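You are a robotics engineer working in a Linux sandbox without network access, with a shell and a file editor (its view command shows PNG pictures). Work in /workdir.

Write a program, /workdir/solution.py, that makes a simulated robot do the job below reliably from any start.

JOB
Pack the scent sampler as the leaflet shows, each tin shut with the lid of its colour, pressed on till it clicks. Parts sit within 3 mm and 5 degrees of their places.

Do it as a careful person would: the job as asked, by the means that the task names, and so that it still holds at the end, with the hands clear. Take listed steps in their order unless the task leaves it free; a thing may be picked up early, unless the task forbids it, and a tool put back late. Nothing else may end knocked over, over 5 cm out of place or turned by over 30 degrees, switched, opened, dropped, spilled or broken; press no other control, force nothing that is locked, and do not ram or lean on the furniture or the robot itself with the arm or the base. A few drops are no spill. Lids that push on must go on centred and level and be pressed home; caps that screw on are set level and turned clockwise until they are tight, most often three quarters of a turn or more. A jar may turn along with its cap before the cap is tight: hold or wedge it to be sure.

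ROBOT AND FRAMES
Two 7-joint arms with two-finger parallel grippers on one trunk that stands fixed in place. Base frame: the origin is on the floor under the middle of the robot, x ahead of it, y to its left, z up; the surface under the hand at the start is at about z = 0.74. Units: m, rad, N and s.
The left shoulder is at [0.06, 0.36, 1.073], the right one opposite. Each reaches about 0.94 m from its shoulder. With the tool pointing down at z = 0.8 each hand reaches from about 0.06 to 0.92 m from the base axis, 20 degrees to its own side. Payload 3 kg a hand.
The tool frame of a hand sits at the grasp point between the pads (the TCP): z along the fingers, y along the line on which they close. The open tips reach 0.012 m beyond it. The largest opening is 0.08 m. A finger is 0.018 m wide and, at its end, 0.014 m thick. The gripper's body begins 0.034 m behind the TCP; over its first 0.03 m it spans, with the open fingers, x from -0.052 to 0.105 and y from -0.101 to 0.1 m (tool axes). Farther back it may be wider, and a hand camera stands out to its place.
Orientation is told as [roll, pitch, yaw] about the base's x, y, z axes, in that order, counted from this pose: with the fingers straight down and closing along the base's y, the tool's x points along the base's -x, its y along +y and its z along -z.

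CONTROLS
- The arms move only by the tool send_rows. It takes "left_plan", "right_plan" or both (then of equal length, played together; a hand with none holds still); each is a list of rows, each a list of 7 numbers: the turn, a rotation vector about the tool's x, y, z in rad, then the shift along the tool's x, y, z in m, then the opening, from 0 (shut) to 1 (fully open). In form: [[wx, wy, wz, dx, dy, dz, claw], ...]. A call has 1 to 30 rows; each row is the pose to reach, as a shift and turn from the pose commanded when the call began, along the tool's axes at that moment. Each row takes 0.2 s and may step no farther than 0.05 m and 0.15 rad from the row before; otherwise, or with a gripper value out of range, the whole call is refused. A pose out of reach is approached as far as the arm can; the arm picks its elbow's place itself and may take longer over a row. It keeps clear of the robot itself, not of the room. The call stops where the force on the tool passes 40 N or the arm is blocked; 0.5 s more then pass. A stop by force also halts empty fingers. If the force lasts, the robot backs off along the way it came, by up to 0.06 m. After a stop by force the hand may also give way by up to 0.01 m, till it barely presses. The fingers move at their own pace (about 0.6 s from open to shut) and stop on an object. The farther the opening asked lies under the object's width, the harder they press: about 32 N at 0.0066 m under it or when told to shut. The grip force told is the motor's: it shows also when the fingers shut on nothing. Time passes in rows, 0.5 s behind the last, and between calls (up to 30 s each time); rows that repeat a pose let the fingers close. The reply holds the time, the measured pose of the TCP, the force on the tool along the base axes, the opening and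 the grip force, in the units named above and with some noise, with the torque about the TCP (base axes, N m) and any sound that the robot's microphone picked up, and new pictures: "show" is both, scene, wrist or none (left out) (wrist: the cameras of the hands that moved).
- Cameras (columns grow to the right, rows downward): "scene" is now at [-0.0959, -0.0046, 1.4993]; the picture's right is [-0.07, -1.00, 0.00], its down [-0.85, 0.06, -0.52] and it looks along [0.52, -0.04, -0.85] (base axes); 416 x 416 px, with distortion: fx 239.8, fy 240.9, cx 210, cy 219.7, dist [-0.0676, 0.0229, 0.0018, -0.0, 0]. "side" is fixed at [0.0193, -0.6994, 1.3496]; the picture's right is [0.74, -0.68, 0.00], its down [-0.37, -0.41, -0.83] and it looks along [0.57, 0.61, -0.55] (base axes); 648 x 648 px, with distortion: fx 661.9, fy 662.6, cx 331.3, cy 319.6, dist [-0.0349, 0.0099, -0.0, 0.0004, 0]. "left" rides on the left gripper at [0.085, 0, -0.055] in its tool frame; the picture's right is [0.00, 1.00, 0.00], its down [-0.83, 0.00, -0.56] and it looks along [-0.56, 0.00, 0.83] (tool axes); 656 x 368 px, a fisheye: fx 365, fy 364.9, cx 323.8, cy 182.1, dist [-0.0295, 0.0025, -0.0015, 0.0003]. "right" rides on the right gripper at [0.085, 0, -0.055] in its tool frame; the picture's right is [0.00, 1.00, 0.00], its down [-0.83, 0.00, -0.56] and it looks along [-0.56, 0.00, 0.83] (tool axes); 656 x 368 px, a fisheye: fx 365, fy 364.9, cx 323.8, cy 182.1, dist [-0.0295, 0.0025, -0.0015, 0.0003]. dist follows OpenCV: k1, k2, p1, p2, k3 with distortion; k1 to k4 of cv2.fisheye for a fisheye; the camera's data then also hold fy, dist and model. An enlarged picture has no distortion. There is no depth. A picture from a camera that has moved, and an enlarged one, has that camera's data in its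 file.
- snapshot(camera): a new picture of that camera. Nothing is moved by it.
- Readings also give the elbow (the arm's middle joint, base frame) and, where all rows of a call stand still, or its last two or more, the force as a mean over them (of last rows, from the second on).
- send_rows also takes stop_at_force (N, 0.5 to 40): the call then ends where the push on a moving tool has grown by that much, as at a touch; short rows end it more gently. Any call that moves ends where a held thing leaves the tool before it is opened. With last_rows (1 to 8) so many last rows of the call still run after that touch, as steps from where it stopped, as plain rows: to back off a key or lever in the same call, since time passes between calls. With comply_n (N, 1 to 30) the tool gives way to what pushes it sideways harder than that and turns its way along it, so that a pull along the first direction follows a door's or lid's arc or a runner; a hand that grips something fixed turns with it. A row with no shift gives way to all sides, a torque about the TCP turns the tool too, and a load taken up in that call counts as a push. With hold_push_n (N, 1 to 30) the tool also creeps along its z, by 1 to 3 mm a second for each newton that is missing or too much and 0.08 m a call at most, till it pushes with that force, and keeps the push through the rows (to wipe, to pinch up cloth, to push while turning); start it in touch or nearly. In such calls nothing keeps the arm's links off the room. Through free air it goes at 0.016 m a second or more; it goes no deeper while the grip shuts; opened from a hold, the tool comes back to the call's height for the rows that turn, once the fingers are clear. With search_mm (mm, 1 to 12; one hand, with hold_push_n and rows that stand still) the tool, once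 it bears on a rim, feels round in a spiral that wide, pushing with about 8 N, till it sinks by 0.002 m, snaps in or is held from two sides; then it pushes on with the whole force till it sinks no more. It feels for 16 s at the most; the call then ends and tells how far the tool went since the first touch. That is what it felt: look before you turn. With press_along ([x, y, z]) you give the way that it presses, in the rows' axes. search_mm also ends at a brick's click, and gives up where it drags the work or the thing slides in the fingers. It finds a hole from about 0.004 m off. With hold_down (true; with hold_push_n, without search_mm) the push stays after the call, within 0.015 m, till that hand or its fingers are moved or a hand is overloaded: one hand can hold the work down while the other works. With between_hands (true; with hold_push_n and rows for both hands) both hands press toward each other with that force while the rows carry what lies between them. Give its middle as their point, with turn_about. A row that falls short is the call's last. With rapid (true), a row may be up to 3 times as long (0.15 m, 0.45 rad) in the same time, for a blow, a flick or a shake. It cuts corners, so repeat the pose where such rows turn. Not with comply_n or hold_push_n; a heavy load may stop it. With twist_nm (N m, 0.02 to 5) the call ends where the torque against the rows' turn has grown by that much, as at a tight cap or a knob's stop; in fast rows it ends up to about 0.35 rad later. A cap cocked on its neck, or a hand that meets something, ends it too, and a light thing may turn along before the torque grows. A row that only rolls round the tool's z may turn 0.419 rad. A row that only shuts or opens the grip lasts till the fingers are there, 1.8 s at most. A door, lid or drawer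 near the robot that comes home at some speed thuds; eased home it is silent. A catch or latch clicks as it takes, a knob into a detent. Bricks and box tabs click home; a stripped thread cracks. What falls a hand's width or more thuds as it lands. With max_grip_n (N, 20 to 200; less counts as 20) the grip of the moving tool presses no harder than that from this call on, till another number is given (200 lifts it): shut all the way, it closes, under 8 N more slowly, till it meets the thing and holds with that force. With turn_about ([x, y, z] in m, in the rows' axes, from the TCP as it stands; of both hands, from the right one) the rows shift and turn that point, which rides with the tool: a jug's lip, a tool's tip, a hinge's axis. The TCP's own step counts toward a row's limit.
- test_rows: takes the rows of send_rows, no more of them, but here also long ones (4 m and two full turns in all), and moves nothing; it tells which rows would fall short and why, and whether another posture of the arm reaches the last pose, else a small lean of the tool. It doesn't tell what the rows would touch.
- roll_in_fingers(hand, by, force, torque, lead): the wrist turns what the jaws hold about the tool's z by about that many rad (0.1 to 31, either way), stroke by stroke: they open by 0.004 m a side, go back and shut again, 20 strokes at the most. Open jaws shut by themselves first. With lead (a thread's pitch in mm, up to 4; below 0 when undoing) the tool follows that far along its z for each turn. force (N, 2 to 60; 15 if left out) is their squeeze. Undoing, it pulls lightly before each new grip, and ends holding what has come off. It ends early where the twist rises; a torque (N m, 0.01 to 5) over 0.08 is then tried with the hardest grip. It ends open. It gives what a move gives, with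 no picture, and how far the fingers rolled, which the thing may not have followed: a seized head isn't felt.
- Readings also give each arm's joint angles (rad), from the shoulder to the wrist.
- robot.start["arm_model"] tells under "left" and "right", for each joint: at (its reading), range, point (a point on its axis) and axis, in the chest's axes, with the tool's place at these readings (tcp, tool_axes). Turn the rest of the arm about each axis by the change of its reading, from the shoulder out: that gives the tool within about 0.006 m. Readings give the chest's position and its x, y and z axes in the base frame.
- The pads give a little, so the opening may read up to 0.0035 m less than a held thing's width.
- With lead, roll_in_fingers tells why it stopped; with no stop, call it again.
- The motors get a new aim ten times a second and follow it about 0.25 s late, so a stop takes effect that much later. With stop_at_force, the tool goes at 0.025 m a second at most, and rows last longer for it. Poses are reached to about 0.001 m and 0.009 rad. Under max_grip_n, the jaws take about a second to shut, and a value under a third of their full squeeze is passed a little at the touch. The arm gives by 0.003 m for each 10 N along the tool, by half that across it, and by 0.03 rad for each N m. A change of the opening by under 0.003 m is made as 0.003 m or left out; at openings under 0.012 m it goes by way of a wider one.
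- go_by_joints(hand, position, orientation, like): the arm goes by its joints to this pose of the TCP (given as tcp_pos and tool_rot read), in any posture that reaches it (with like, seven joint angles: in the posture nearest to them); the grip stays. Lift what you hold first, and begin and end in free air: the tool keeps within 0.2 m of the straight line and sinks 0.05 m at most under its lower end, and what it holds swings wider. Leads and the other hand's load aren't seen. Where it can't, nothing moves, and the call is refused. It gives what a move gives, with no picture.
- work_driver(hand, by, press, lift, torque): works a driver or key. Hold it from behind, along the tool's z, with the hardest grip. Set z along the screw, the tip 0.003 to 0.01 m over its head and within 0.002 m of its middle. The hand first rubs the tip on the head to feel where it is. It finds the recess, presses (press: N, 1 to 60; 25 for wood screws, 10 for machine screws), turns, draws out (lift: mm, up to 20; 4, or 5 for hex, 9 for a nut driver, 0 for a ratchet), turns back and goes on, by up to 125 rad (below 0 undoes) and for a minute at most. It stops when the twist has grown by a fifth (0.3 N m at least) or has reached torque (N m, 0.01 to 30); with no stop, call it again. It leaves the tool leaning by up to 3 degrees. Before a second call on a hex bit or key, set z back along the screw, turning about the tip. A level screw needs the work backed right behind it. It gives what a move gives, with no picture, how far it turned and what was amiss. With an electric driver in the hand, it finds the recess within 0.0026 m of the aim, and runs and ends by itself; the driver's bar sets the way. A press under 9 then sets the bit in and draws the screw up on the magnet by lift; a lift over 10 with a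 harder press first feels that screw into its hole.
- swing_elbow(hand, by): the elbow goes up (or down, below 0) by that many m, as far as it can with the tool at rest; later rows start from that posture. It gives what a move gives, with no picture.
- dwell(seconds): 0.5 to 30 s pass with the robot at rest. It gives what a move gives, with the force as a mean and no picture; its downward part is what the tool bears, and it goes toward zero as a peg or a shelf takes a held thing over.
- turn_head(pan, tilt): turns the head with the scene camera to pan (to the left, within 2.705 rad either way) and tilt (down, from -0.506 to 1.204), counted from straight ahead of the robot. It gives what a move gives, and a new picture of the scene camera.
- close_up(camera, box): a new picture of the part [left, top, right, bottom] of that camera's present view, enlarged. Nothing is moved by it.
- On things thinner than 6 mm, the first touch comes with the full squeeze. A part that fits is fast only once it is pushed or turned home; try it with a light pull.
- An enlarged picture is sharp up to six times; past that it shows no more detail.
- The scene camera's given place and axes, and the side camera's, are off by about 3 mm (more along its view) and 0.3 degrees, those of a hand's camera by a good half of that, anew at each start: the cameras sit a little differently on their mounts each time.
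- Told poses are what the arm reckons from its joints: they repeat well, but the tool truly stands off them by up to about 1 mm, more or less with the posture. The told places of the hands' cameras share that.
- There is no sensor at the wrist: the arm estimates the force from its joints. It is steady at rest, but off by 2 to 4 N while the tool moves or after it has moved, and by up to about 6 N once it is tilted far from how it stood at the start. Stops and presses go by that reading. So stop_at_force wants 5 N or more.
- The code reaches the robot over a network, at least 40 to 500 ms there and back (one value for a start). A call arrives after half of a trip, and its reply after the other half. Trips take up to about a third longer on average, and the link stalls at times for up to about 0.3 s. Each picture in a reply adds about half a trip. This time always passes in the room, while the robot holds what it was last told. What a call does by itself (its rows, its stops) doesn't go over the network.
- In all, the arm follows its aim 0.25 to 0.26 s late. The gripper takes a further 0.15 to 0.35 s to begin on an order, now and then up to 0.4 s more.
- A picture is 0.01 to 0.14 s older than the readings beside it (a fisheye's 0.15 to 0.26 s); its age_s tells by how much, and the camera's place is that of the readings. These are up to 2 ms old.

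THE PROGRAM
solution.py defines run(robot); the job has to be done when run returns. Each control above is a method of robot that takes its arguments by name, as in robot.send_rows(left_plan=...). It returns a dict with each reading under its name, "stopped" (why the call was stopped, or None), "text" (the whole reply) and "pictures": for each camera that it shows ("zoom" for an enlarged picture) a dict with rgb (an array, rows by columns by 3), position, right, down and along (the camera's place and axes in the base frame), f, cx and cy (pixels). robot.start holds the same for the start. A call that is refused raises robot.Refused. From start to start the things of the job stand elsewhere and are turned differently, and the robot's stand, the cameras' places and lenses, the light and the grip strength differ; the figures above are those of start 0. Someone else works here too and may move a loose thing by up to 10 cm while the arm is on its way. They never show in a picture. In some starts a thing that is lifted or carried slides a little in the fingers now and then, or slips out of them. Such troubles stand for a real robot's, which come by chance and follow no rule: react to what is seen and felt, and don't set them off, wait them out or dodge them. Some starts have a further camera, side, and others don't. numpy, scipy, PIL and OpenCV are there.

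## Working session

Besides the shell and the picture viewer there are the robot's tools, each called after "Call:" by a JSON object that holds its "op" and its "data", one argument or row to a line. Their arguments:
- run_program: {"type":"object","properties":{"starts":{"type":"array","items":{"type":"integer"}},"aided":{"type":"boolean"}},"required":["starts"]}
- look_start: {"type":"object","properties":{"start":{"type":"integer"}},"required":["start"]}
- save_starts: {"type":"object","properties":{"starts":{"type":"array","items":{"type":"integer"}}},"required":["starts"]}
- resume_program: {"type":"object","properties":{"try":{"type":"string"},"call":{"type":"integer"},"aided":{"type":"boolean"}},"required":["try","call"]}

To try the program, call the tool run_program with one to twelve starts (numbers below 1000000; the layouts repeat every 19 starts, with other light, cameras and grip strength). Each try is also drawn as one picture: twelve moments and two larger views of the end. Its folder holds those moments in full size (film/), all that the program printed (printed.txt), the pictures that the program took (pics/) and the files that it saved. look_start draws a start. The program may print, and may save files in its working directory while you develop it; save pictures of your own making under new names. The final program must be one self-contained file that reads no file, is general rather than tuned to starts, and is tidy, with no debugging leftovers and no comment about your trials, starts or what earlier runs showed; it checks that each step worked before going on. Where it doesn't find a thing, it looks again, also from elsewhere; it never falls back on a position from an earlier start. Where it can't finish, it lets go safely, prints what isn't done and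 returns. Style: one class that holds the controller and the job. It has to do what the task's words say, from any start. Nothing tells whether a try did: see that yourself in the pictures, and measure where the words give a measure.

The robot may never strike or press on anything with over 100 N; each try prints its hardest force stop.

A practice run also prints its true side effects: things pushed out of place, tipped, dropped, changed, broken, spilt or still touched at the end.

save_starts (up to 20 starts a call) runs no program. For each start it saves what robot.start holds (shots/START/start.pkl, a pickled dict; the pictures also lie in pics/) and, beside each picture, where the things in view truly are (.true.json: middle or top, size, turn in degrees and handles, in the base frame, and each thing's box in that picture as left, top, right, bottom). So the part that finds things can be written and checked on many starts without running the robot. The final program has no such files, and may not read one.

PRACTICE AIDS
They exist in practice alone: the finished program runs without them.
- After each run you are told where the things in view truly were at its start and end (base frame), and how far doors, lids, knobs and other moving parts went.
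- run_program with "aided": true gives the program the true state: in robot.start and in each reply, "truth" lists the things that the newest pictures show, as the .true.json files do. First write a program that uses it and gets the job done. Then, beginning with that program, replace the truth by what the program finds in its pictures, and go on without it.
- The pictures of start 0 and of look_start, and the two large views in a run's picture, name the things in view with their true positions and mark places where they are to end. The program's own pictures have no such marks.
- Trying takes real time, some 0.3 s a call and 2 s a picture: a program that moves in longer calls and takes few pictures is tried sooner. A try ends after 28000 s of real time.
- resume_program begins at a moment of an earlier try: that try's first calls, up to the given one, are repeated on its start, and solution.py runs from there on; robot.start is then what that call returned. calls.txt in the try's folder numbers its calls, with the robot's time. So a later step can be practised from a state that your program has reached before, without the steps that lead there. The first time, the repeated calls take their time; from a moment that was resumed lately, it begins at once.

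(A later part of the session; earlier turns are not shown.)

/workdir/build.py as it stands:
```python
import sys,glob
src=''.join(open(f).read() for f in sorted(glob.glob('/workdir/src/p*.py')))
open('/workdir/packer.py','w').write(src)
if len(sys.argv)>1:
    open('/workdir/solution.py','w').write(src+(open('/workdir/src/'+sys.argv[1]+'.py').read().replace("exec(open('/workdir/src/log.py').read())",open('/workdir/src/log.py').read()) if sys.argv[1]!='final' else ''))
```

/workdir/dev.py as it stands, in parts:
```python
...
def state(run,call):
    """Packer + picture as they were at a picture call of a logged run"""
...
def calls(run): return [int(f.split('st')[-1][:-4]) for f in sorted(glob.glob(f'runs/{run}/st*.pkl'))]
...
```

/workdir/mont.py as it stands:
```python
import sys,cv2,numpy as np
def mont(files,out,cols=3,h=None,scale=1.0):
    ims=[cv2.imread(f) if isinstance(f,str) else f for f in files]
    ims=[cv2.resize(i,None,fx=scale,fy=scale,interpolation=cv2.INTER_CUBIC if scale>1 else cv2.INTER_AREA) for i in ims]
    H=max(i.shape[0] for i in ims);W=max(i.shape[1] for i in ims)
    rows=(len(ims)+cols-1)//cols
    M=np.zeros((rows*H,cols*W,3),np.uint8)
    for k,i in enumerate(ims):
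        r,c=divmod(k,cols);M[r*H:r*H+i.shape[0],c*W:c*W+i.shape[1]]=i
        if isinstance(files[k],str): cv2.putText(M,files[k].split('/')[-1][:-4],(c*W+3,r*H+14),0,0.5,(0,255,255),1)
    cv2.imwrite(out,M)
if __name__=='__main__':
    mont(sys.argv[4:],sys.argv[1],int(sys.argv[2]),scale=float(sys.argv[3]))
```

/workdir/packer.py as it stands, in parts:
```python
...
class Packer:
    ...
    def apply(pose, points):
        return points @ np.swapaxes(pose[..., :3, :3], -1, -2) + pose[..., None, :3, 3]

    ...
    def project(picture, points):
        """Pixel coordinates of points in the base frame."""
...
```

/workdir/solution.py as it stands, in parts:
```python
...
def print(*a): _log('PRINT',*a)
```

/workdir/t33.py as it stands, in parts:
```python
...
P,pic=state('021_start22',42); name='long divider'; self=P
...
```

```bash
cd /workdir && python sm.py 026_start51 && ls runs/026_start51 | grep -v '^st[0-9]' && cat chk.py | head -40
```

```text
026_start51 | 11 lod R [24 the long divider slipped out] look_round@27 <lo.83 t8/t9> R 1 | 67 fid R 0 | 101 sed R -0 | 144 put R 1 | 175 ort L-stage 1 L -0 | 220 grt L 0 | 246 pit R 0 | 278 pul R 1 snap | 317 orl R 1 snap | 355 grl L [372 the green lid slipped out] look_round@375 <gr.84 t0/t0> L 1 snap | 422 pil R 1 snap | 464 map R [474 the match pot is no longer there] <ma.83 t0/t0> R 0 | 505 snb R [519 the snuffer bell slipped out] look_round@522 <sn.66 t0/t0> L 0 | 560 coc R 19 3 work t 1528 cpu 213
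calls.txt
end.pkl
film
film.png
log.txt
pics
printed.txt
solution.py
"""chk.py: paste-free final check from the run folder's result text"""
import sys,glob,os
for pat in sys.argv[1:]:
  for run in sorted(glob.glob('runs/'+pat)):
    print(run,[f for f in os.listdir(run) if not f.startswith('st')])
    break
```

View /workdir/runs/026_start51/film.png

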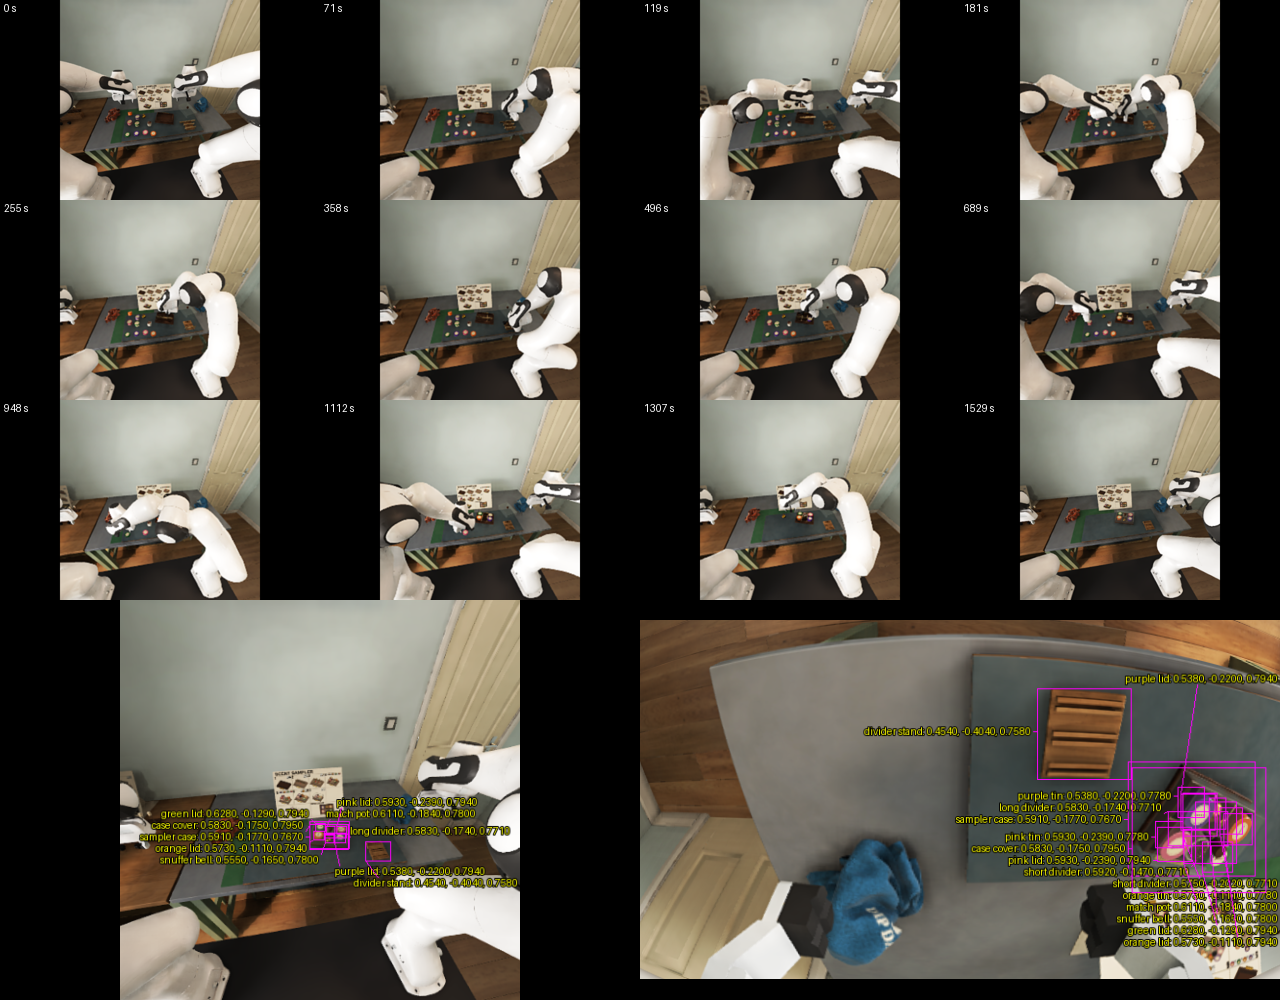

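```bash
cd /workdir && ls runs/026_start51/film | head -20; tail -3 runs/026_start51/calls.txt; python build.py final && python -c "import solution" && cp solution.py final_v1.py && tail -5 solution.py && md5sum solution.py && wc -l solution.py
```

```text
00_0s.png
01_71s.png
02_119s.png
03_181s.png
04_255s.png
05_358s.png
06_496s.png
07_689s.png
08_948s.png
09_1112s.png
10_1307s.png
11_1529s.png
591 1518.0 s close_up
592 1526.0 s send_rows
593 1528.5 s send_rows
            self.rest()


def run(robot):
    Packer(robot).work()
b5431bfc939188cacffa531e0f9b695b  solution.py
2169 solution.py
```

Call:
{"op": "run_program", "data": {
  "starts": [1000,1001,1002,1003,1004,1005]
}}

```text
start 1000: the program ran to its end; ended at 1133 s after 503 calls; force stops 0; side effects: none; picture: runs/027_start1000/film.png
truly, at the start (base frame, m): sampler case middle [0.639, -0.097, 0.767], turned -10.0 degrees; long divider middle [0.543, -0.312, 0.769], turned -90.0 degrees; short divider middle [0.463, -0.312, 0.769], turned -90.0 degrees; short divider middle [0.503, -0.312, 0.769], turned -90.0 degrees; pink tin middle [0.588, 0.303, 0.77], turned -90.0 degrees; green tin middle [0.588, 0.218, 0.77], turned -90.0 degrees; orange tin middle [0.703, 0.305, 0.77], turned -144.0 degrees; purple tin middle [0.678, 0.218, 0.77], turned -90.0 degrees; match pot middle [0.588, 0.128, 0.772], turned -90.0 degrees; snuffer bell middle [0.659, 0.061, 0.772], turned -87.0 degrees; case cover middle [0.658, -0.322, 0.787], turned -90.0 degrees; pink lid middle [0.447, 0.151, 0.757], turned -166.0 degrees; green lid middle [0.496, 0.307, 0.757], turned -157.0 degrees; orange lid middle [0.469, 0.062, 0.757], turned -125.0 degrees; purple lid middle [0.483, 0.223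, 0.757], turned -90.0 degrees; divider stand middle [0.503, -0.312, 0.758], turned -90.0 degrees
truly, at the end (base frame, m): sampler case middle [0.638, -0.098, 0.767], turned -9.0 degrees; long divider middle [0.639, -0.09, 0.771], turned 171.0 degrees; short divider middle [0.668, -0.094, 0.771], turned -99.0 degrees; short divider middle [0.61, -0.086, 0.771], turned -99.0 degrees; pink tin middle [0.577, -0.11, 0.778], turned -8.0 degrees; green tin middle [0.69, -0.128, 0.778], turned -10.0 degrees; orange tin middle [0.7, -0.07, 0.778], turned -9.0 degrees; purple tin middle [0.585, -0.052, 0.778], turned -9.0 degrees; match pot middle [0.634, -0.118, 0.78], turned -86.0 degrees; snuffer bell middle [0.642, -0.061, 0.78], turned -83.0 degrees; case cover middle [0.639, -0.089, 0.795], turned -9.0 degrees; pink lid middle [0.577, -0.11, 0.794], turned -176.0 degrees; green lid middle [0.69, -0.128, 0.794], turned 164.0 degrees; orange lid middle [0.7, -0.07, 0.794], turned -136.0 degrees; purple lid middle [0.585, -0.052, 0.794], turned -101.0 degrees; divider stand middle [0.504, -0.312, 0.758], turned -90.0 degrees

start 1001: the program ran to its end; ended at 1269 s after 542 calls; force stops 0; side effects: none; picture: runs/027_start1001/film.png
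truly, at the start (base frame, m): sampler case middle [0.592, -0.177, 0.767], turned 72.0 degrees; long divider middle [0.492, -0.404, 0.769], turned -91.0 degrees; short divider middle [0.412, -0.404, 0.769], turned -91.0 degrees; short divider middle [0.452, -0.404, 0.769], turned -91.0 degrees; pink tin middle [0.572, 0.204, 0.77], turned -72.0 degrees; green tin middle [0.542, 0.125, 0.77], turned -91.0 degrees; orange tin middle [0.713, 0.212, 0.767], turned 85.0 degrees; purple tin middle [0.632, 0.124, 0.77], turned -91.0 degrees; match pot middle [0.528, -0.001, 0.772], turned -1.0 degrees; snuffer bell middle [0.652, 0.054, 0.772], turned 105.0 degrees; case cover middle [0.66, -0.465, 0.787], turned -167.0 degrees; pink lid middle [0.437, 0.046, 0.757], turned -91.0 degrees; green lid middle [0.438, 0.216, 0.757], turned -91.0 degrees; orange lid middle [0.412, -0.029, 0.757], turned -16.0 degrees; purple lid middle [0.437, 0.131, 0.757], turned -91.0 degrees; divider stand middle [0.452, -0.404, 0.758], turned -91.0 degrees
truly, at the end (base frame, m): sampler case middle [0.593, -0.177, 0.767], turned 73.0 degrees; long divider middle [0.585, -0.175, 0.771], turned -107.0 degrees; short divider middle [0.594, -0.147, 0.771], turned -17.0 degrees; short divider middle [0.577, -0.203, 0.771], turned -17.0 degrees; pink tin middle [0.595, -0.238, 0.778], turned 71.0 degrees; green tin middle [0.63, -0.128, 0.778], turned 73.0 degrees; orange tin middle [0.573, -0.111, 0.778], turned 73.0 degrees; purple tin middle [0.539, -0.221, 0.778], turned 72.0 degrees; match pot middle [0.612, -0.183, 0.78], turned 1.0 degrees; snuffer bell middle [0.556, -0.166, 0.78], turned 101.0 degrees; case cover middle [0.584, -0.175, 0.795], turned -107.0 degrees; pink lid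 middle [0.595, -0.238, 0.794], turned -92.0 degrees; green lid middle [0.63, -0.128, 0.794], turned -93.0 degrees; orange lid middle [0.573, -0.111, 0.794], turned -17.0 degrees; purple lid middle [0.539, -0.221, 0.794], turned -93.0 degrees; divider stand middle [0.448, -0.404, 0.758], turned -91.0 degrees
Trying again: the orange tin slipped out

start 1002: the program ran to its end; ended at 964 s after 472 calls; force stops 0; side effects: none; picture: runs/027_start1002/film.png
truly, at the start (base frame, m): sampler case middle [0.715, 0.008, 0.767], turned -90.0 degrees; long divider middle [0.643, -0.262, 0.769], turned -90.0 degrees; short divider middle [0.563, -0.262, 0.769], turned -90.0 degrees; short divider middle [0.603, -0.262, 0.769], turned -90.0 degrees; pink tin middle [0.616, 0.371, 0.77], turned 46.0 degrees; green tin middle [0.688, 0.268, 0.77], turned -90.0 degrees; orange tin middle [0.814, 0.356, 0.77], turned -3.0 degrees; purple tin middle [0.778, 0.268, 0.77], turned -90.0 degrees; match pot middle [0.844, 0.285, 0.772], turned -90.0 degrees; snuffer bell middle [0.825, 0.15, 0.772], turned -79.0 degrees; case cover middle [0.762, -0.23, 0.787], turned -96.0 degrees; pink lid middle [0.542, 0.189, 0.757], turned 44.0 degrees; green lid middle [0.62, 0.199, 0.757], turned 88.0 degrees; orange lid middle [0.583, 0.103, 0.757], turned -90.0 degrees; purple lid middle [0.723, 0.177, 0.757], turned -58.0 degrees; divider stand middle [0.603, -0.262, 0.758], turned -90.0 degrees
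truly, at the end (base frame, m): sampler case middle [0.715, 0.008, 0.767], turned -90.0 degrees; long divider middle [0.723, 0.008, 0.771], turned -90.0 degrees; short divider middle [0.723, -0.021, 0.771], turned 180.0 degrees; short divider middle [0.723, 0.037, 0.771], turned 180.0 degrees; pink tin middle [0.694, 0.066, 0.778], turned -92.0 degrees; green tin middle [0.693, -0.051, 0.778], turned -90.0 degrees; orange tin middle [0.751, -0.051, 0.778], turned -91.0 degrees; purple tin middle [0.752, 0.066, 0.778], turned -90.0 degrees; match pot middle [0.694, 0.008, 0.78], turned -101.0 degrees; snuffer bell middle [0.752, 0.008, 0.78], turned -81.0 degrees; case cover middle [0.723, 0.008, 0.795], turned -90.0 degrees; pink lid middle [0.694, 0.066, 0.794], turned 43.0 degrees; green lid middle [0.693, -0.051, 0.794], turned 88.0 degrees; orange lid middle [0.751, -0.051, 0.794], turned -90.0 degrees; purple lid middle [0.752, 0.066, 0.794], turned -57.0 degrees

start 1003: the program ran to its end; ended at 1025 s after 489 calls; force stops 0; side effects: none; picture: runs/027_start1003/film.png
truly, at the start (base frame, m): sampler case middle [0.599, -0.129, 0.767], turned 172.0 degrees; long divider middle [0.593, -0.362, 0.769], turned -90.0 degrees; short divider middle [0.513, -0.362, 0.769], turned -90.0 degrees; short divider middle [0.553, -0.362, 0.769], turned -90.0 degrees; pink tin middle [0.648, 0.261, 0.77], turned 1.0 degrees; green tin middle [0.638, 0.168, 0.77], turned -90.0 degrees; orange tin middle [0.728, 0.253, 0.77], turned -90.0 degrees; purple tin middle [0.813, 0.268, 0.765], turned 74.0 degrees; match pot middle [0.605, 0.094, 0.772], turned 77.0 degrees; snuffer bell middle [0.687, 0.101, 0.772], turned -177.0 degrees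; case cover middle [0.729, -0.439, 0.787], turned 83.0 degrees; pink lid middle [0.533, 0.088, 0.757], turned -90.0 degrees; green lid middle [0.553, 0.258, 0.757], turned 94.0 degrees; orange lid middle [0.542, 0.015, 0.757], turned -69.0 degrees; purple lid middle [0.506, 0.181, 0.757], turned 179.0 degrees; sampler board middle [0.633, -0.092, 0.746], turned -90.0 degrees
truly, at the end (base frame, m): sampler case middle [0.599, -0.129, 0.767], turned 172.0 degrees; long divider middle [0.598, -0.137, 0.771], turned -8.0 degrees; short divider middle [0.627, -0.141, 0.771], turned -98.0 degrees; short divider middle [0.569, -0.133, 0.771], turned -99.0 degrees; pink tin middle [0.659, -0.116, 0.778], turned 172.0 degrees; green tin middle [0.544, -0.099, 0.778], turned 171.0 degrees; orange tin middle [0.536, -0.156, 0.778], turned 172.0 degrees; purple tin middle [0.652, -0.175, 0.778], turned 172.0 degrees; match pot middle [0.602, -0.108, 0.78], turned 70.0 degrees; snuffer bell middle [0.594, -0.164, 0.78], turned 174.0 degrees; case cover middle [0.597, -0.137, 0.795], turned 171.0 degrees; pink lid middle [0.659, -0.116, 0.794], turned -100.0 degrees; green lid middle [0.544, -0.099, 0.794], turned 84.0 degrees; orange lid middle [0.536, -0.156, 0.794], turned -77.0 degrees; purple lid middle [0.652, -0.175, 0.794], turned 170.0 degrees; divider stand middle [0.554, -0.362, 0.758], turned -90.0 degrees

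start 1004: the program ran to its end; ended at 1317 s after 532 calls; force stops 0; side effects: none; picture: runs/027_start1004/film.png
truly, at the start (base frame, m): sampler case middle [0.618, -0.135, 0.767], turned -94.0 degrees; long divider middle [0.493, -0.362, 0.769], turned -90.0 degrees; short divider middle [0.413, -0.362, 0.769], turned -90.0 degrees; short divider middle [0.453, -0.362, 0.769], turned -90.0 degrees; pink tin middle [0.568, 0.256, 0.77], turned -59.0 degrees; green tin middle [0.515, 0.16, 0.77], turned 168.0 degrees; orange tin middle [0.675, 0.258, 0.77], turned 173.0 degrees; purple tin middle [0.628, 0.168, 0.77], turned -90.0 degrees; match pot middle [0.538, 0.078, 0.772], turned -90.0 degrees; snuffer bell middle [0.615, 0.076, 0.772], turned -99.0 degrees; case cover middle [0.639, -0.427, 0.787], turned 74.0 degrees; pink lid middle [0.464, 0.083, 0.757], turned 74.0 degrees; green lid middle [0.396, 0.248, 0.757], turned 17.0 degrees; orange lid middle [0.433, 0.003, 0.757], turned -90.0 degrees; purple lid middle [0.39, 0.165, 0.757], turned -107.0 degrees; napkin middle [0.725, 0.464, 0.763], its own corners [[0.628, 0.503, 0.741], [0.701, 0.411, 0.741], [0.681, 0.451, 0.794], [0.839, 0.449, 0.741]], 19% lying open
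truly, at the end (base frame, m): sampler case middle [0.618, -0.139, 0.767], turned -94.0 degrees; long divider middle [0.626, -0.139, 0.771], turned -94.0 degrees; short divider middle [0.624, -0.168, 0.771], turned -4.0 degrees; short divider middle [0.628, -0.111, 0.771], turned -4.0 degrees; pink tin middle [0.6, -0.08, 0.778], turned -95.0 degrees; green tin middle [0.592, -0.196, 0.778], turned -94.0 degrees; orange tin middle [0.65, -0.199, 0.778], turned -94.0 degrees; purple tin middle [0.659, -0.083, 0.778], turned -94.0 degrees; match pot middle [0.597, -0.138, 0.78], turned -96.0 degrees; snuffer bell middle [0.654, -0.142, 0.78], turned -101.0 degrees; case cover middle [0.626, -0.139, 0.795], turned 86.0 degrees; pink lid middle [0.6, -0.08, 0.794], turned 63.0 degrees; green lid middle [0.592, -0.196, 0.794], turned 14.0 degrees; orange lid middle [0.65, -0.199, 0.794], turned -94.0 degrees; purple lid middle [0.659, -0.083, 0.794], turned -111.0 degrees; divider stand middle [0.451, -0.362, 0.758], turned -91.0 degrees
Trying again: the pink lid is no longer there
Trying again: the cover does not go into its place

start 1005: the program ran to its end; ended at 1331 s after 581 calls; force stops 0; side effects: none; picture: runs/027_start1005/film.png
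truly, at the start (base frame, m): sampler case middle [0.665, -0.092, 0.767], turned -90.0 degrees; long divider middle [0.593, -0.362, 0.769], turned -90.0 degrees; short divider middle [0.513, -0.362, 0.769], turned -90.0 degrees; short divider middle [0.553, -0.362, 0.769], turned -90.0 degrees; pink tin middle [0.638, 0.253, 0.77], turned -90.0 degrees; green tin middle [0.613, 0.111, 0.77], turned 155.0 degrees; orange tin middle [0.813, 0.264, 0.765], turned 143.0 degrees; purple tin middle [0.816, 0.169, 0.765], turned 48.0 degrees; match pot middle [0.707, 0.135, 0.772], turned -171.0 degrees; snuffer bell middle [0.768, 0.061, 0.772], turned 19.0 degrees; case cover middle [0.708, -0.372, 0.787], turned -90.0 degrees; pink lid middle [0.499, 0.096, 0.757], turned -104.0 degrees; green lid middle [0.533, 0.258, 0.757], turned -90.0 degrees; orange lid middle [0.533, 0.003, 0.757], turned -90.0 degrees; purple lid middle [0.533, 0.173, 0.757], turned -90.0 degrees; sampler board middle [0.633, -0.092, 0.746], turned -90.0 degrees
truly, at the end (base frame, m): sampler case middle [0.665, -0.092, 0.767], turned -90.0 degrees; long divider middle [0.673, -0.092, 0.771], turned 90.0 degrees; short divider middle [0.673, -0.062, 0.771], turned 0.0 degrees; short divider middle [0.673, -0.12, 0.771], turned 0.0 degrees; pink tin middle [0.642, -0.034, 0.778], turned -90.0 degrees; green tin middle [0.644, -0.15, 0.778], turned -90.0 degrees; orange tin middle [0.702, -0.15, 0.778], turned -90.0 degrees; purple tin middle [0.702, -0.033, 0.778], turned -90.0 degrees; match pot middle [0.643, -0.092, 0.78], turned -171.0 degrees; snuffer bell middle [0.701, -0.091, 0.78], turned 17.0 degrees; case cover middle [0.673, -0.092, 0.795], turned -90.0 degrees; pink lid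 middle [0.642, -0.034, 0.794], turned -108.0 degrees; green lid middle [0.644, -0.15, 0.794], turned -90.0 degrees; orange lid middle [0.702, -0.15, 0.794], turned -90.0 degrees; purple lid middle [0.702, -0.033, 0.794], turned -91.0 degrees; divider stand middle [0.551, -0.362, 0.758], turned -90.0 degrees
Trying again: the pink lid is no longer there
Trying again: the snuffer bell slipped out
```

```bash
cd /workdir && md5sum solution.py && cat > chk.py <<'E'
"""stdin lines: start | case x y yaw | long x y yaw | short | short | pink | green | orange | purple | pot x y | bell x y | cover x y yaw"""
import sys,numpy as np
G=[('long',0,0,0,180),('short',29,0,90,180),('short',29,0,90,180),('pink',-58,-29,0,360),('green',58,-29,0,360),('orange',58,29,0,360),('purple',-58,29,0,360),('pot',0,-29,0,0),('bell',0,29,0,0),('cover',0,0,0,180)]
for l in sys.stdin:
    f=[[float(w) for w in p.split()] for p in l.split('|')]; x,y,a=f[1]; r=np.radians(a); R=np.array([[np.cos(r),-np.sin(r)],[np.sin(r),np.cos(r)]]); o=np.array([x,y])+R@[0,8]; out=[]
    for (n,gx,gy,t,per),v in zip(G,f[2:]):
        p=R.T@(np.array(v[:2])-o)
        if n=='short': p[0]=abs(p[0])
        out.append((np.hypot(*(p-[gx,gy])),abs((v[2]-a-t+per/2)%per-per/2) if per else 0,n))
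    w=max(out); print(int(f[0][0]),'worst %.1f mm (%s), %.0f deg'%(w[0],w[2],max(o[1] for o in out)))
E
python chk.py <<'E'
1000|638 -98 -9|639 -90 171|668 -94 -99|610 -86 -99|577 -110 -8|690 -128 -10|700 -70 -9|585 -52 -9|634 -118|642 -61|639 -89 -9
1001|593 -177 73|585 -175 -107|594 -147 -17|577 -203 -17|595 -238 71|630 -128 73|573 -111 73|539 -221 72|612 -183|556 -166|584 -175 -107
1002|715 8 -90|723 8 -90|723 -21 180|723 37 180|694 66 -92|693 -51 -90|751 -51 -91|752 66 -90|694 8|752 8|723 8 -90
1003|599 -129 172|598 -137 -8|627 -141 -98|569 -133 -99|659 -116 172|544 -99 171|536 -156 172|652 -175 172|602 -108|594 -164|597 -137 171
1004|618 -139 -94|626 -139 -94|624 -168 -4|628 -111 -4|600 -80 -95|592 -196 -94|650 -199 -94|659 -83 -94|597 -138|654 -142|626 -139 86
1005|665 -92 -90|673 -92 90|673 -62 0|673 -120 0|642 -34 -90|644 -150 -90|702 -150 -90|702 -33 -90|643 -92|701 -91|673 -92 -90
E
```

```text
b5431bfc939188cacffa531e0f9b695b  solution.py
1000 worst 2.0 mm (green), 1 deg
1001 worst 1.8 mm (purple), 2 deg
1002 worst 1.4 mm (orange), 2 deg
1003 worst 1.6 mm (bell), 1 deg
1004 worst 1.2 mm (green), 1 deg
1005 worst 2.0 mm (pink), 0 deg
```

Call:
{"op": "run_program", "data": {
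  "starts": [1006,1007,1008,1009,1010,1011]
}}

```text
start 1006: the program ran to its end; ended at 1087 s after 475 calls; force stops 0; side effects: none; picture: runs/028_start1006/film.png
truly, at the start (base frame, m): sampler case middle [0.742, -0.037, 0.767], turned -103.0 degrees; long divider middle [0.643, -0.262, 0.769], turned -90.0 degrees; short divider middle [0.563, -0.262, 0.769], turned -90.0 degrees; short divider middle [0.603, -0.262, 0.769], turned -90.0 degrees; pink tin middle [0.655, 0.372, 0.77], turned -4.0 degrees; green tin middle [0.683, 0.285, 0.77], turned -2.0 degrees; orange tin middle [0.825, 0.329, 0.77], turned -26.0 degrees; purple tin middle [0.801, 0.249, 0.77], turned -81.0 degrees; match pot middle [0.714, 0.208, 0.772], turned -104.0 degrees; snuffer bell middle [0.818, 0.155, 0.772], turned 36.0 degrees; case cover middle [0.758, -0.272, 0.787], turned -90.0 degrees; pink lid middle [0.583, 0.188, 0.757], turned -90.0 degrees; green lid middle [0.583, 0.358, 0.757], turned -90.0 degrees; orange lid middle [0.549, 0.106, 0.757], turned 143.0 degrees; purple lid middle [0.583, 0.273, 0.757], turned -90.0 degrees; divider stand middle [0.603, -0.262, 0.758], turned -90.0 degrees
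truly, at the end (base frame, m): sampler case middle [0.742, -0.038, 0.767], turned -103.0 degrees; long divider middle [0.75, -0.04, 0.771], turned -103.0 degrees; short divider middle [0.756, -0.012, 0.771], turned 167.0 degrees; short divider middle [0.743, -0.068, 0.771], turned 167.0 degrees; pink tin middle [0.734, 0.024, 0.778], turned -104.0 degrees; green tin middle [0.708, -0.089, 0.778], turned -103.0 degrees; orange tin middle [0.764, -0.104, 0.778], turned -102.0 degrees; purple tin middle [0.791, 0.011, 0.778], turned -104.0 degrees; match pot middle [0.72, -0.033, 0.78], turned -120.0 degrees; snuffer bell middle [0.777, -0.046, 0.78], turned 41.0 degrees; case cover middle [0.75, -0.04, 0.795], turned -103.0 degrees; pink lid middle [0.734, 0.024, 0.794], turned -87.0 degrees; green lid middle [0.708, -0.089, 0.794], turned -90.0 degrees; orange lid middle [0.764, -0.104, 0.794], turned 146.0 degrees; purple lid middle [0.791, 0.011, 0.794], turned -90.0 degrees

start 1007: the program ran to its end; ended at 1030 s after 482 calls; force stops 0; side effects: none; picture: runs/028_start1007/film.png
truly, at the start (base frame, m): sampler case middle [0.565, -0.092, 0.767], turned -90.0 degrees; long divider middle [0.493, -0.362, 0.769], turned -90.0 degrees; short divider middle [0.413, -0.362, 0.769], turned -90.0 degrees; short divider middle [0.453, -0.362, 0.769], turned -90.0 degrees; pink tin middle [0.512, 0.251, 0.77], turned -113.0 degrees; green tin middle [0.538, 0.168, 0.77], turned -90.0 degrees; orange tin middle [0.645, 0.267, 0.77], turned -14.0 degrees; purple tin middle [0.641, 0.181, 0.77], turned 150.0 degrees; match pot middle [0.486, 0.077, 0.772], turned 1.0 degrees; snuffer bell middle [0.603, 0.062, 0.772], turned 163.0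 degrees; case cover middle [0.62, -0.312, 0.787], turned 80.0 degrees; pink lid middle [0.39, 0.08, 0.757], turned 139.0 degrees; green lid middle [0.433, 0.258, 0.757], turned -90.0 degrees; orange lid middle [0.433, 0.003, 0.757], turned -90.0 degrees; purple lid middle [0.433, 0.173, 0.757], turned -90.0 degrees; sampler leaflet middle [0.836, -0.172, 0.873], turned -86.0 degrees
truly, at the end (base frame, m): sampler case middle [0.565, -0.092, 0.767], turned -90.0 degrees; long divider middle [0.573, -0.092, 0.771], turned -90.0 degrees; short divider middle [0.574, -0.121, 0.771], turned 0.0 degrees; short divider middle [0.573, -0.064, 0.771], turned 0.0 degrees; pink tin middle [0.544, -0.035, 0.778], turned -90.0 degrees; green tin middle [0.544, -0.151, 0.778], turned -90.0 degrees; orange tin middle [0.601, -0.151, 0.778], turned -90.0 degrees; purple tin middle [0.603, -0.035, 0.778], turned -89.0 degrees; match pot middle [0.544, -0.092, 0.78], turned 2.0 degrees; snuffer bell middle [0.602, -0.092, 0.78], turned 164.0 degrees; case cover middle [0.573, -0.092, 0.795], turned 90.0 degrees; pink lid middle [0.544, -0.035, 0.794], turned 138.0 degrees; green lid middle [0.544, -0.151, 0.794], turned -89.0 degrees; orange lid middle [0.601, -0.151, 0.794], turned -91.0 degrees; purple lid middle [0.603, -0.035, 0.794], turned -89.0 degrees; divider stand middle [0.456, -0.362, 0.758], turned -90.0 degrees

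start 1008: the program ran to its end; ended at 1033 s after 459 calls; force stops 0; side effects: none; picture: runs/028_start1008/film.png
truly, at the start (base frame, m): sampler case middle [0.571, -0.076, 0.767], turned -180.0 degrees; long divider middle [0.543, -0.312, 0.769], turned -90.0 degrees; short divider middle [0.463, -0.312, 0.769], turned -90.0 degrees; short divider middle [0.503, -0.312, 0.769], turned -90.0 degrees; pink tin middle [0.588, 0.303, 0.77], turned -90.0 degrees; green tin middle [0.588, 0.218, 0.77], turned -90.0 degrees; orange tin middle [0.694, 0.305, 0.77], turned 134.0 degrees; purple tin middle [0.691, 0.218, 0.77], turned -94.0 degrees; match pot middle [0.62, 0.117, 0.772], turned -88.0 degrees; snuffer bell middle [0.711, 0.111, 0.772], turned 177.0 degrees; case cover middle [0.733, -0.386, 0.785], turned 102.0 degrees; pink lid middle [0.526, 0.138, 0.757], turned -90.0 degrees; green lid middle [0.483, 0.308, 0.757], turned -90.0 degrees; orange lid middle [0.523, 0.054, 0.757], turned 156.0 degrees; purple lid middle [0.483, 0.223, 0.757], turned -90.0 degrees; divider stand middle [0.503, -0.312, 0.758], turned -90.0 degrees
truly, at the end (base frame, m): sampler case middle [0.571, -0.076, 0.767], turned -180.0 degrees; long divider middle [0.571, -0.084, 0.771], turned -180.0 degrees; short divider middle [0.6, -0.084, 0.771], turned -90.0 degrees; short divider middle [0.543, -0.084, 0.771], turned -90.0 degrees; pink tin middle [0.628, -0.054, 0.778], turned -180.0 degrees; green tin middle [0.512, -0.054, 0.778], turned -179.0 degrees; orange tin middle [0.512, -0.114, 0.778], turned 180.0 degrees; purple tin middle [0.629, -0.113, 0.778], turned -180.0 degrees; match pot middle [0.571, -0.054, 0.78], turned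 -85.0 degrees; snuffer bell middle [0.571, -0.113, 0.78], turned 178.0 degrees; case cover middle [0.571, -0.084, 0.795], turned -180.0 degrees; pink lid middle [0.628, -0.054, 0.794], turned -90.0 degrees; green lid middle [0.512, -0.054, 0.794], turned -106.0 degrees; orange lid middle [0.512, -0.114, 0.794], turned 156.0 degrees; purple lid middle [0.629, -0.113, 0.794], turned -89.0 degrees; divider stand middle [0.5, -0.312, 0.758], turned -90.0 degrees

start 1009: the program ran to its end; ended at 1158 s after 539 calls; force stops 0; side effects: none; picture: runs/028_start1009/film.png
truly, at the start (base frame, m): sampler case middle [0.665, -0.092, 0.767], turned -90.0 degrees; long divider middle [0.593, -0.362, 0.769], turned -90.0 degrees; short divider middle [0.513, -0.362, 0.769], turned -90.0 degrees; short divider middle [0.553, -0.362, 0.769], turned -90.0 degrees; pink tin middle [0.792, 0.184, 0.77], turned -45.0 degrees; green tin middle [0.668, 0.145, 0.77], turned 16.0 degrees; orange tin middle [0.713, 0.273, 0.77], turned 140.0 degrees; purple tin middle [0.81, 0.271, 0.766], turned -117.0 degrees; match pot middle [0.614, 0.072, 0.772], turned 167.0 degrees; snuffer bell middle [0.704, 0.066, 0.772], turned -57.0 degrees; case cover middle [0.708, -0.372, 0.787], turned -90.0 degrees; pink lid middle [0.533, 0.088, 0.757], turned -90.0 degrees; green lid middle [0.501, 0.262, 0.757], turned -2.0 degrees; orange lid middle [0.501, 0.005, 0.757], turned 24.0 degrees; purple lid middle [0.533, 0.173, 0.757], turned -90.0 degrees; divider stand middle [0.553, -0.362, 0.758], turned -90.0 degrees
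truly, at the end (base frame, m): sampler case middle [0.665, -0.092, 0.767], turned -90.0 degrees; long divider middle [0.674, -0.093, 0.771], turned -90.0 degrees; short divider middle [0.674, -0.064, 0.771], turned 0.0 degrees; short divider middle [0.673, -0.122, 0.771], turned 0.0 degrees; pink tin middle [0.643, -0.033, 0.778], turned -91.0 degrees; green tin middle [0.643, -0.151, 0.778], turned -91.0 degrees; orange tin middle [0.702, -0.152, 0.778], turned -91.0 degrees; purple tin middle [0.702, -0.035, 0.778], turned -90.0 degrees; match pot middle [0.643, -0.092, 0.78], turned 168.0 degrees; snuffer bell middle [0.702, -0.091, 0.78], turned -61.0 degrees; case cover middle [0.673, -0.093, 0.795], turned -90.0 degrees; pink lid middle [0.643, -0.033, 0.794], turned -90.0 degrees; green lid middle [0.643, -0.151, 0.794], turned -1.0 degrees; orange lid middle [0.702, -0.152, 0.794], turned 24.0 degrees; purple lid middle [0.702, -0.035, 0.794], turned -91.0 degrees; divider stand middle [0.558, -0.362, 0.758], turned -89.0 degrees

start 1010: the program ran to its end; ended at 1163 s after 464 calls; force stops 0; side effects: none; picture: runs/028_start1010/film.png
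truly, at the start (base frame, m): sampler case middle [0.602, -0.013, 0.767], turned 80.0 degrees; long divider middle [0.497, -0.257, 0.769], turned -90.0 degrees; short divider middle [0.417, -0.257, 0.769], turned -90.0 degrees; short divider middle [0.457, -0.257, 0.769], turned -90.0 degrees; pink tin middle [0.508, 0.359, 0.77], turned -163.0 degrees; green tin middle [0.539, 0.273, 0.77], turned -90.0 degrees; orange tin middle [0.667, 0.343, 0.77], turned -39.0 degrees; purple tin middle [0.65, 0.251, 0.77], turned 77.0 degrees; match pot middle [0.539, 0.183, 0.772], turned -90.0 degrees; snuffer bell middle [0.617, 0.175, 0.772], turned -123.0 degrees; case cover middle [0.612, -0.266, 0.787], turned -90.0 degrees; pink lid middle [0.434, 0.193, 0.757], turned -90.0 degrees; green lid middle [0.419, 0.357, 0.757], turned -46.0 degrees; orange lid middle [0.435, 0.108, 0.757], turned -90.0 degrees; purple lid middle [0.434, 0.278, 0.757], turned -90.0 degrees; sampler board middle [0.535, 0.013, 0.746], turned -90.0 degrees
truly, at the end (base frame, m): sampler case middle [0.603, -0.012, 0.767], turned 80.0 degrees; long divider middle [0.595, -0.011, 0.771], turned -100.0 degrees; short divider middle [0.6, 0.018, 0.771], turned 170.0 degrees; short divider middle [0.59, -0.039, 0.771], turned 170.0 degrees; pink tin middle [0.613, -0.073, 0.778], turned 81.0 degrees; green tin middle [0.633, 0.042, 0.778], turned 81.0 degrees; orange tin middle [0.575, 0.05, 0.778], turned 80.0 degrees; purple tin middle [0.555, -0.064, 0.778], turned 80.0 degrees; match pot middle [0.624, -0.015, 0.78], turned -96.0 degrees; snuffer bell middle [0.566, -0.006, 0.78], turned -133.0 degrees; case cover middle [0.595, -0.01, 0.795], turned -99.0 degrees; pink lid middle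 [0.613, -0.073, 0.794], turned -85.0 degrees; green lid middle [0.633, 0.042, 0.794], turned -56.0 degrees; orange lid middle [0.575, 0.05, 0.794], turned -84.0 degrees; purple lid middle [0.555, -0.064, 0.794], turned -85.0 degrees; divider stand middle [0.459, -0.257, 0.758], turned -89.0 degrees

start 1011: the program ran to its end; ended at 1137 s after 486 calls; force stops 0; side effects: none; picture: runs/028_start1011/film.png
truly, at the start (base frame, m): sampler case middle [0.679, -0.072, 0.767], turned -2.0 degrees; long divider middle [0.643, -0.312, 0.769], turned -90.0 degrees; short divider middle [0.563, -0.312, 0.769], turned -90.0 degrees; short divider middle [0.603, -0.312, 0.769], turned -90.0 degrees; pink tin middle [0.861, 0.254, 0.766], turned -26.0 degrees; green tin middle [0.673, 0.22, 0.77], turned -171.0 degrees; orange tin middle [0.778, 0.303, 0.77], turned -90.0 degrees; purple tin middle [0.778, 0.218, 0.77], turned -90.0 degrees; match pot middle [0.677, 0.072, 0.772], turned -19.0 degrees; snuffer bell middle [0.76, 0.094, 0.772], turned -80.0 degrees; case cover middle [0.758, -0.322, 0.787], turned -90.0 degrees; pink lid middle [0.583, 0.138, 0.757], turned -90.0 degrees; green lid middle [0.583, 0.308, 0.757], turned -90.0 degrees; orange lid middle [0.583, 0.053, 0.757], turned -90.0 degrees; purple lid middle [0.583, 0.223, 0.757], turned -90.0 degrees; divider stand middle [0.603, -0.312, 0.758], turned -90.0 degrees
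truly, at the end (base frame, m): sampler case middle [0.68, -0.072, 0.767], turned -1.0 degrees; long divider middle [0.68, -0.064, 0.771], turned 178.0 degrees; short divider middle [0.709, -0.065, 0.771], turned -92.0 degrees; short divider middle [0.651, -0.063, 0.771], turned -91.0 degrees; pink tin middle [0.62, -0.091, 0.778], turned -1.0 degrees; green tin middle [0.738, -0.095, 0.778], turned -1.0 degrees; orange tin middle [0.738, -0.037, 0.778], turned -1.0 degrees; purple tin middle [0.622, -0.033, 0.778], turned -2.0 degrees; match pot middle [0.679, -0.094, 0.78], turned -17.0 degrees; snuffer bell middle [0.68, -0.034, 0.78], turned -81.0 degrees; case cover middle [0.681, -0.063, 0.795], turned -2.0 degrees; pink lid middle [0.62, -0.091, 0.794], turned -91.0 degrees; green lid middle [0.738, -0.095, 0.794], turned -123.0 degrees; orange lid middle [0.738, -0.037, 0.794], turned -93.0 degrees; purple lid middle [0.622, -0.033, 0.794], turned -92.0 degrees; divider stand middle [0.603, -0.312, 0.758], turned -90.0 degrees
```

```bash
cd /workdir && md5sum solution.py && python chk.py <<'E'
1006|742 -38 -103|750 -40 -103|756 -12 167|743 -68 167|734 24 -104|708 -89 -103|764 -104 -102|791 11 -104|720 -33|777 -46|750 -40 -103
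1007|565 -92 -90|573 -92 -90|574 -121 0|573 -64 0|544 -35 -90|544 -151 -90|601 -151 -90|603 -35 -89|544 -92|602 -92|573 -92 90
1008|571 -76 -180|571 -84 -180|600 -84 -90|543 -84 -90|628 -54 -180|512 -54 -179|512 -114 180|629 -113 -180|571 -54|571 -113|571 -84 -180
1009|665 -92 -90|674 -93 -90|674 -64 0|673 -122 0|643 -33 -91|643 -151 -91|702 -152 -91|702 -35 -90|643 -92|702 -91|673 -93 -90
1010|603 -12 80|595 -11 -100|600 18 170|590 -39 170|613 -73 81|633 42 81|575 50 80|555 -64 80|624 -15|566 -6|595 -10 -99
1011|680 -72 -1|680 -64 178|709 -65 -92|651 -63 -91|620 -91 -1|738 -95 -1|738 -37 -1|622 -33 -2|679 -94|680 -34|681 -63 -2
E
for r in runs/02[78]_*; do echo $r: $(cat $r/printed.txt); done
```

```text
b5431bfc939188cacffa531e0f9b695b  solution.py
1006 worst 1.6 mm (pot), 1 deg
1007 worst 1.4 mm (purple), 1 deg
1008 worst 1.4 mm (green), 1 deg
1009 worst 2.0 mm (orange), 1 deg
1010 worst 2.2 mm (orange), 1 deg
1011 worst 1.9 mm (pink), 1 deg
runs/027_start1000:
runs/027_start1001: Trying again: the orange tin slipped out
runs/027_start1002:
runs/027_start1003:
runs/027_start1004: Trying again: the pink lid is no longer there Trying again: the cover does not go into its place
runs/027_start1005: Trying again: the pink lid is no longer there Trying again: the snuffer bell slipped out
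runs/028_start1006:
runs/028_start1007:
runs/028_start1008:
runs/028_start1009:
runs/028_start1010:
runs/028_start1011:
```

View /workdir/runs/028_start1011/film.png

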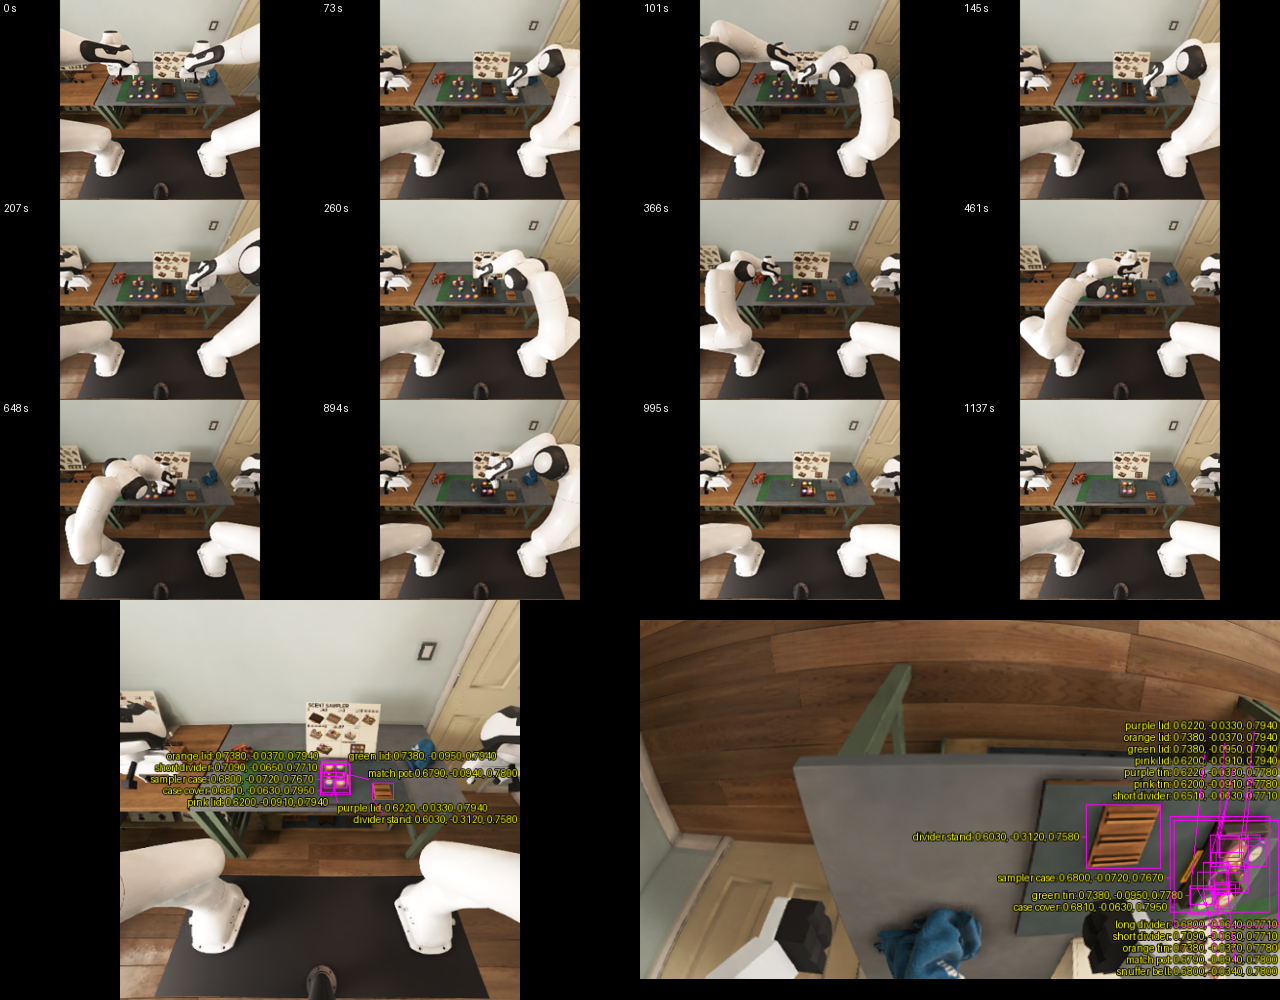

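```bash
cd /workdir && cat > t47.py <<'E'
from dev import *
import packer
best={}
for run in sorted(glob.glob('runs/0[12]*')):
    run=run[5:]
    if run>='016' and len(calls(run))>8: best[int(run.split('start')[1])%19]=run
ims=[]
for k,run in sorted(best.items()):
    cs=calls(run); P,_=state(run,cs[7]); L=P.poses['leaflet']@P.shapes['leaflet'].sheet
    us,vs=np.meshgrid(np.arange(-.21,.21,.0014),np.arange(.297,0,-.0014)); X=P.apply(L,np.stack([us,vs,0*us],-1).reshape(-1,3))
    p=state(run,cs[5])[1]; m=P.project(p,X).reshape(us.shape+(2,)).astype(np.float32)
    im=cv2.remap(p.rgb,m[...,0],m[...,1],cv2.INTER_CUBIC).clip(0,255).astype(np.uint8)[:,:,::-1].copy(); cv2.putText(im,str(k),(3,205),0,0.6,(0,0,255),2); ims.append(im)
print(sorted(best)); ims+=[ims[0]*0]*(-len(ims)%5)
cv2.imwrite('v/leaflets.png',np.vstack([np.hstack(ims[i:i+5]) for i in range(0,len(ims),5)]))
E
python t47.py
```

```text
[0, 1, 2, 3, 4, 5, 6, 8, 9, 10, 11, 12, 13, 14, 15, 16, 17, 18]
```

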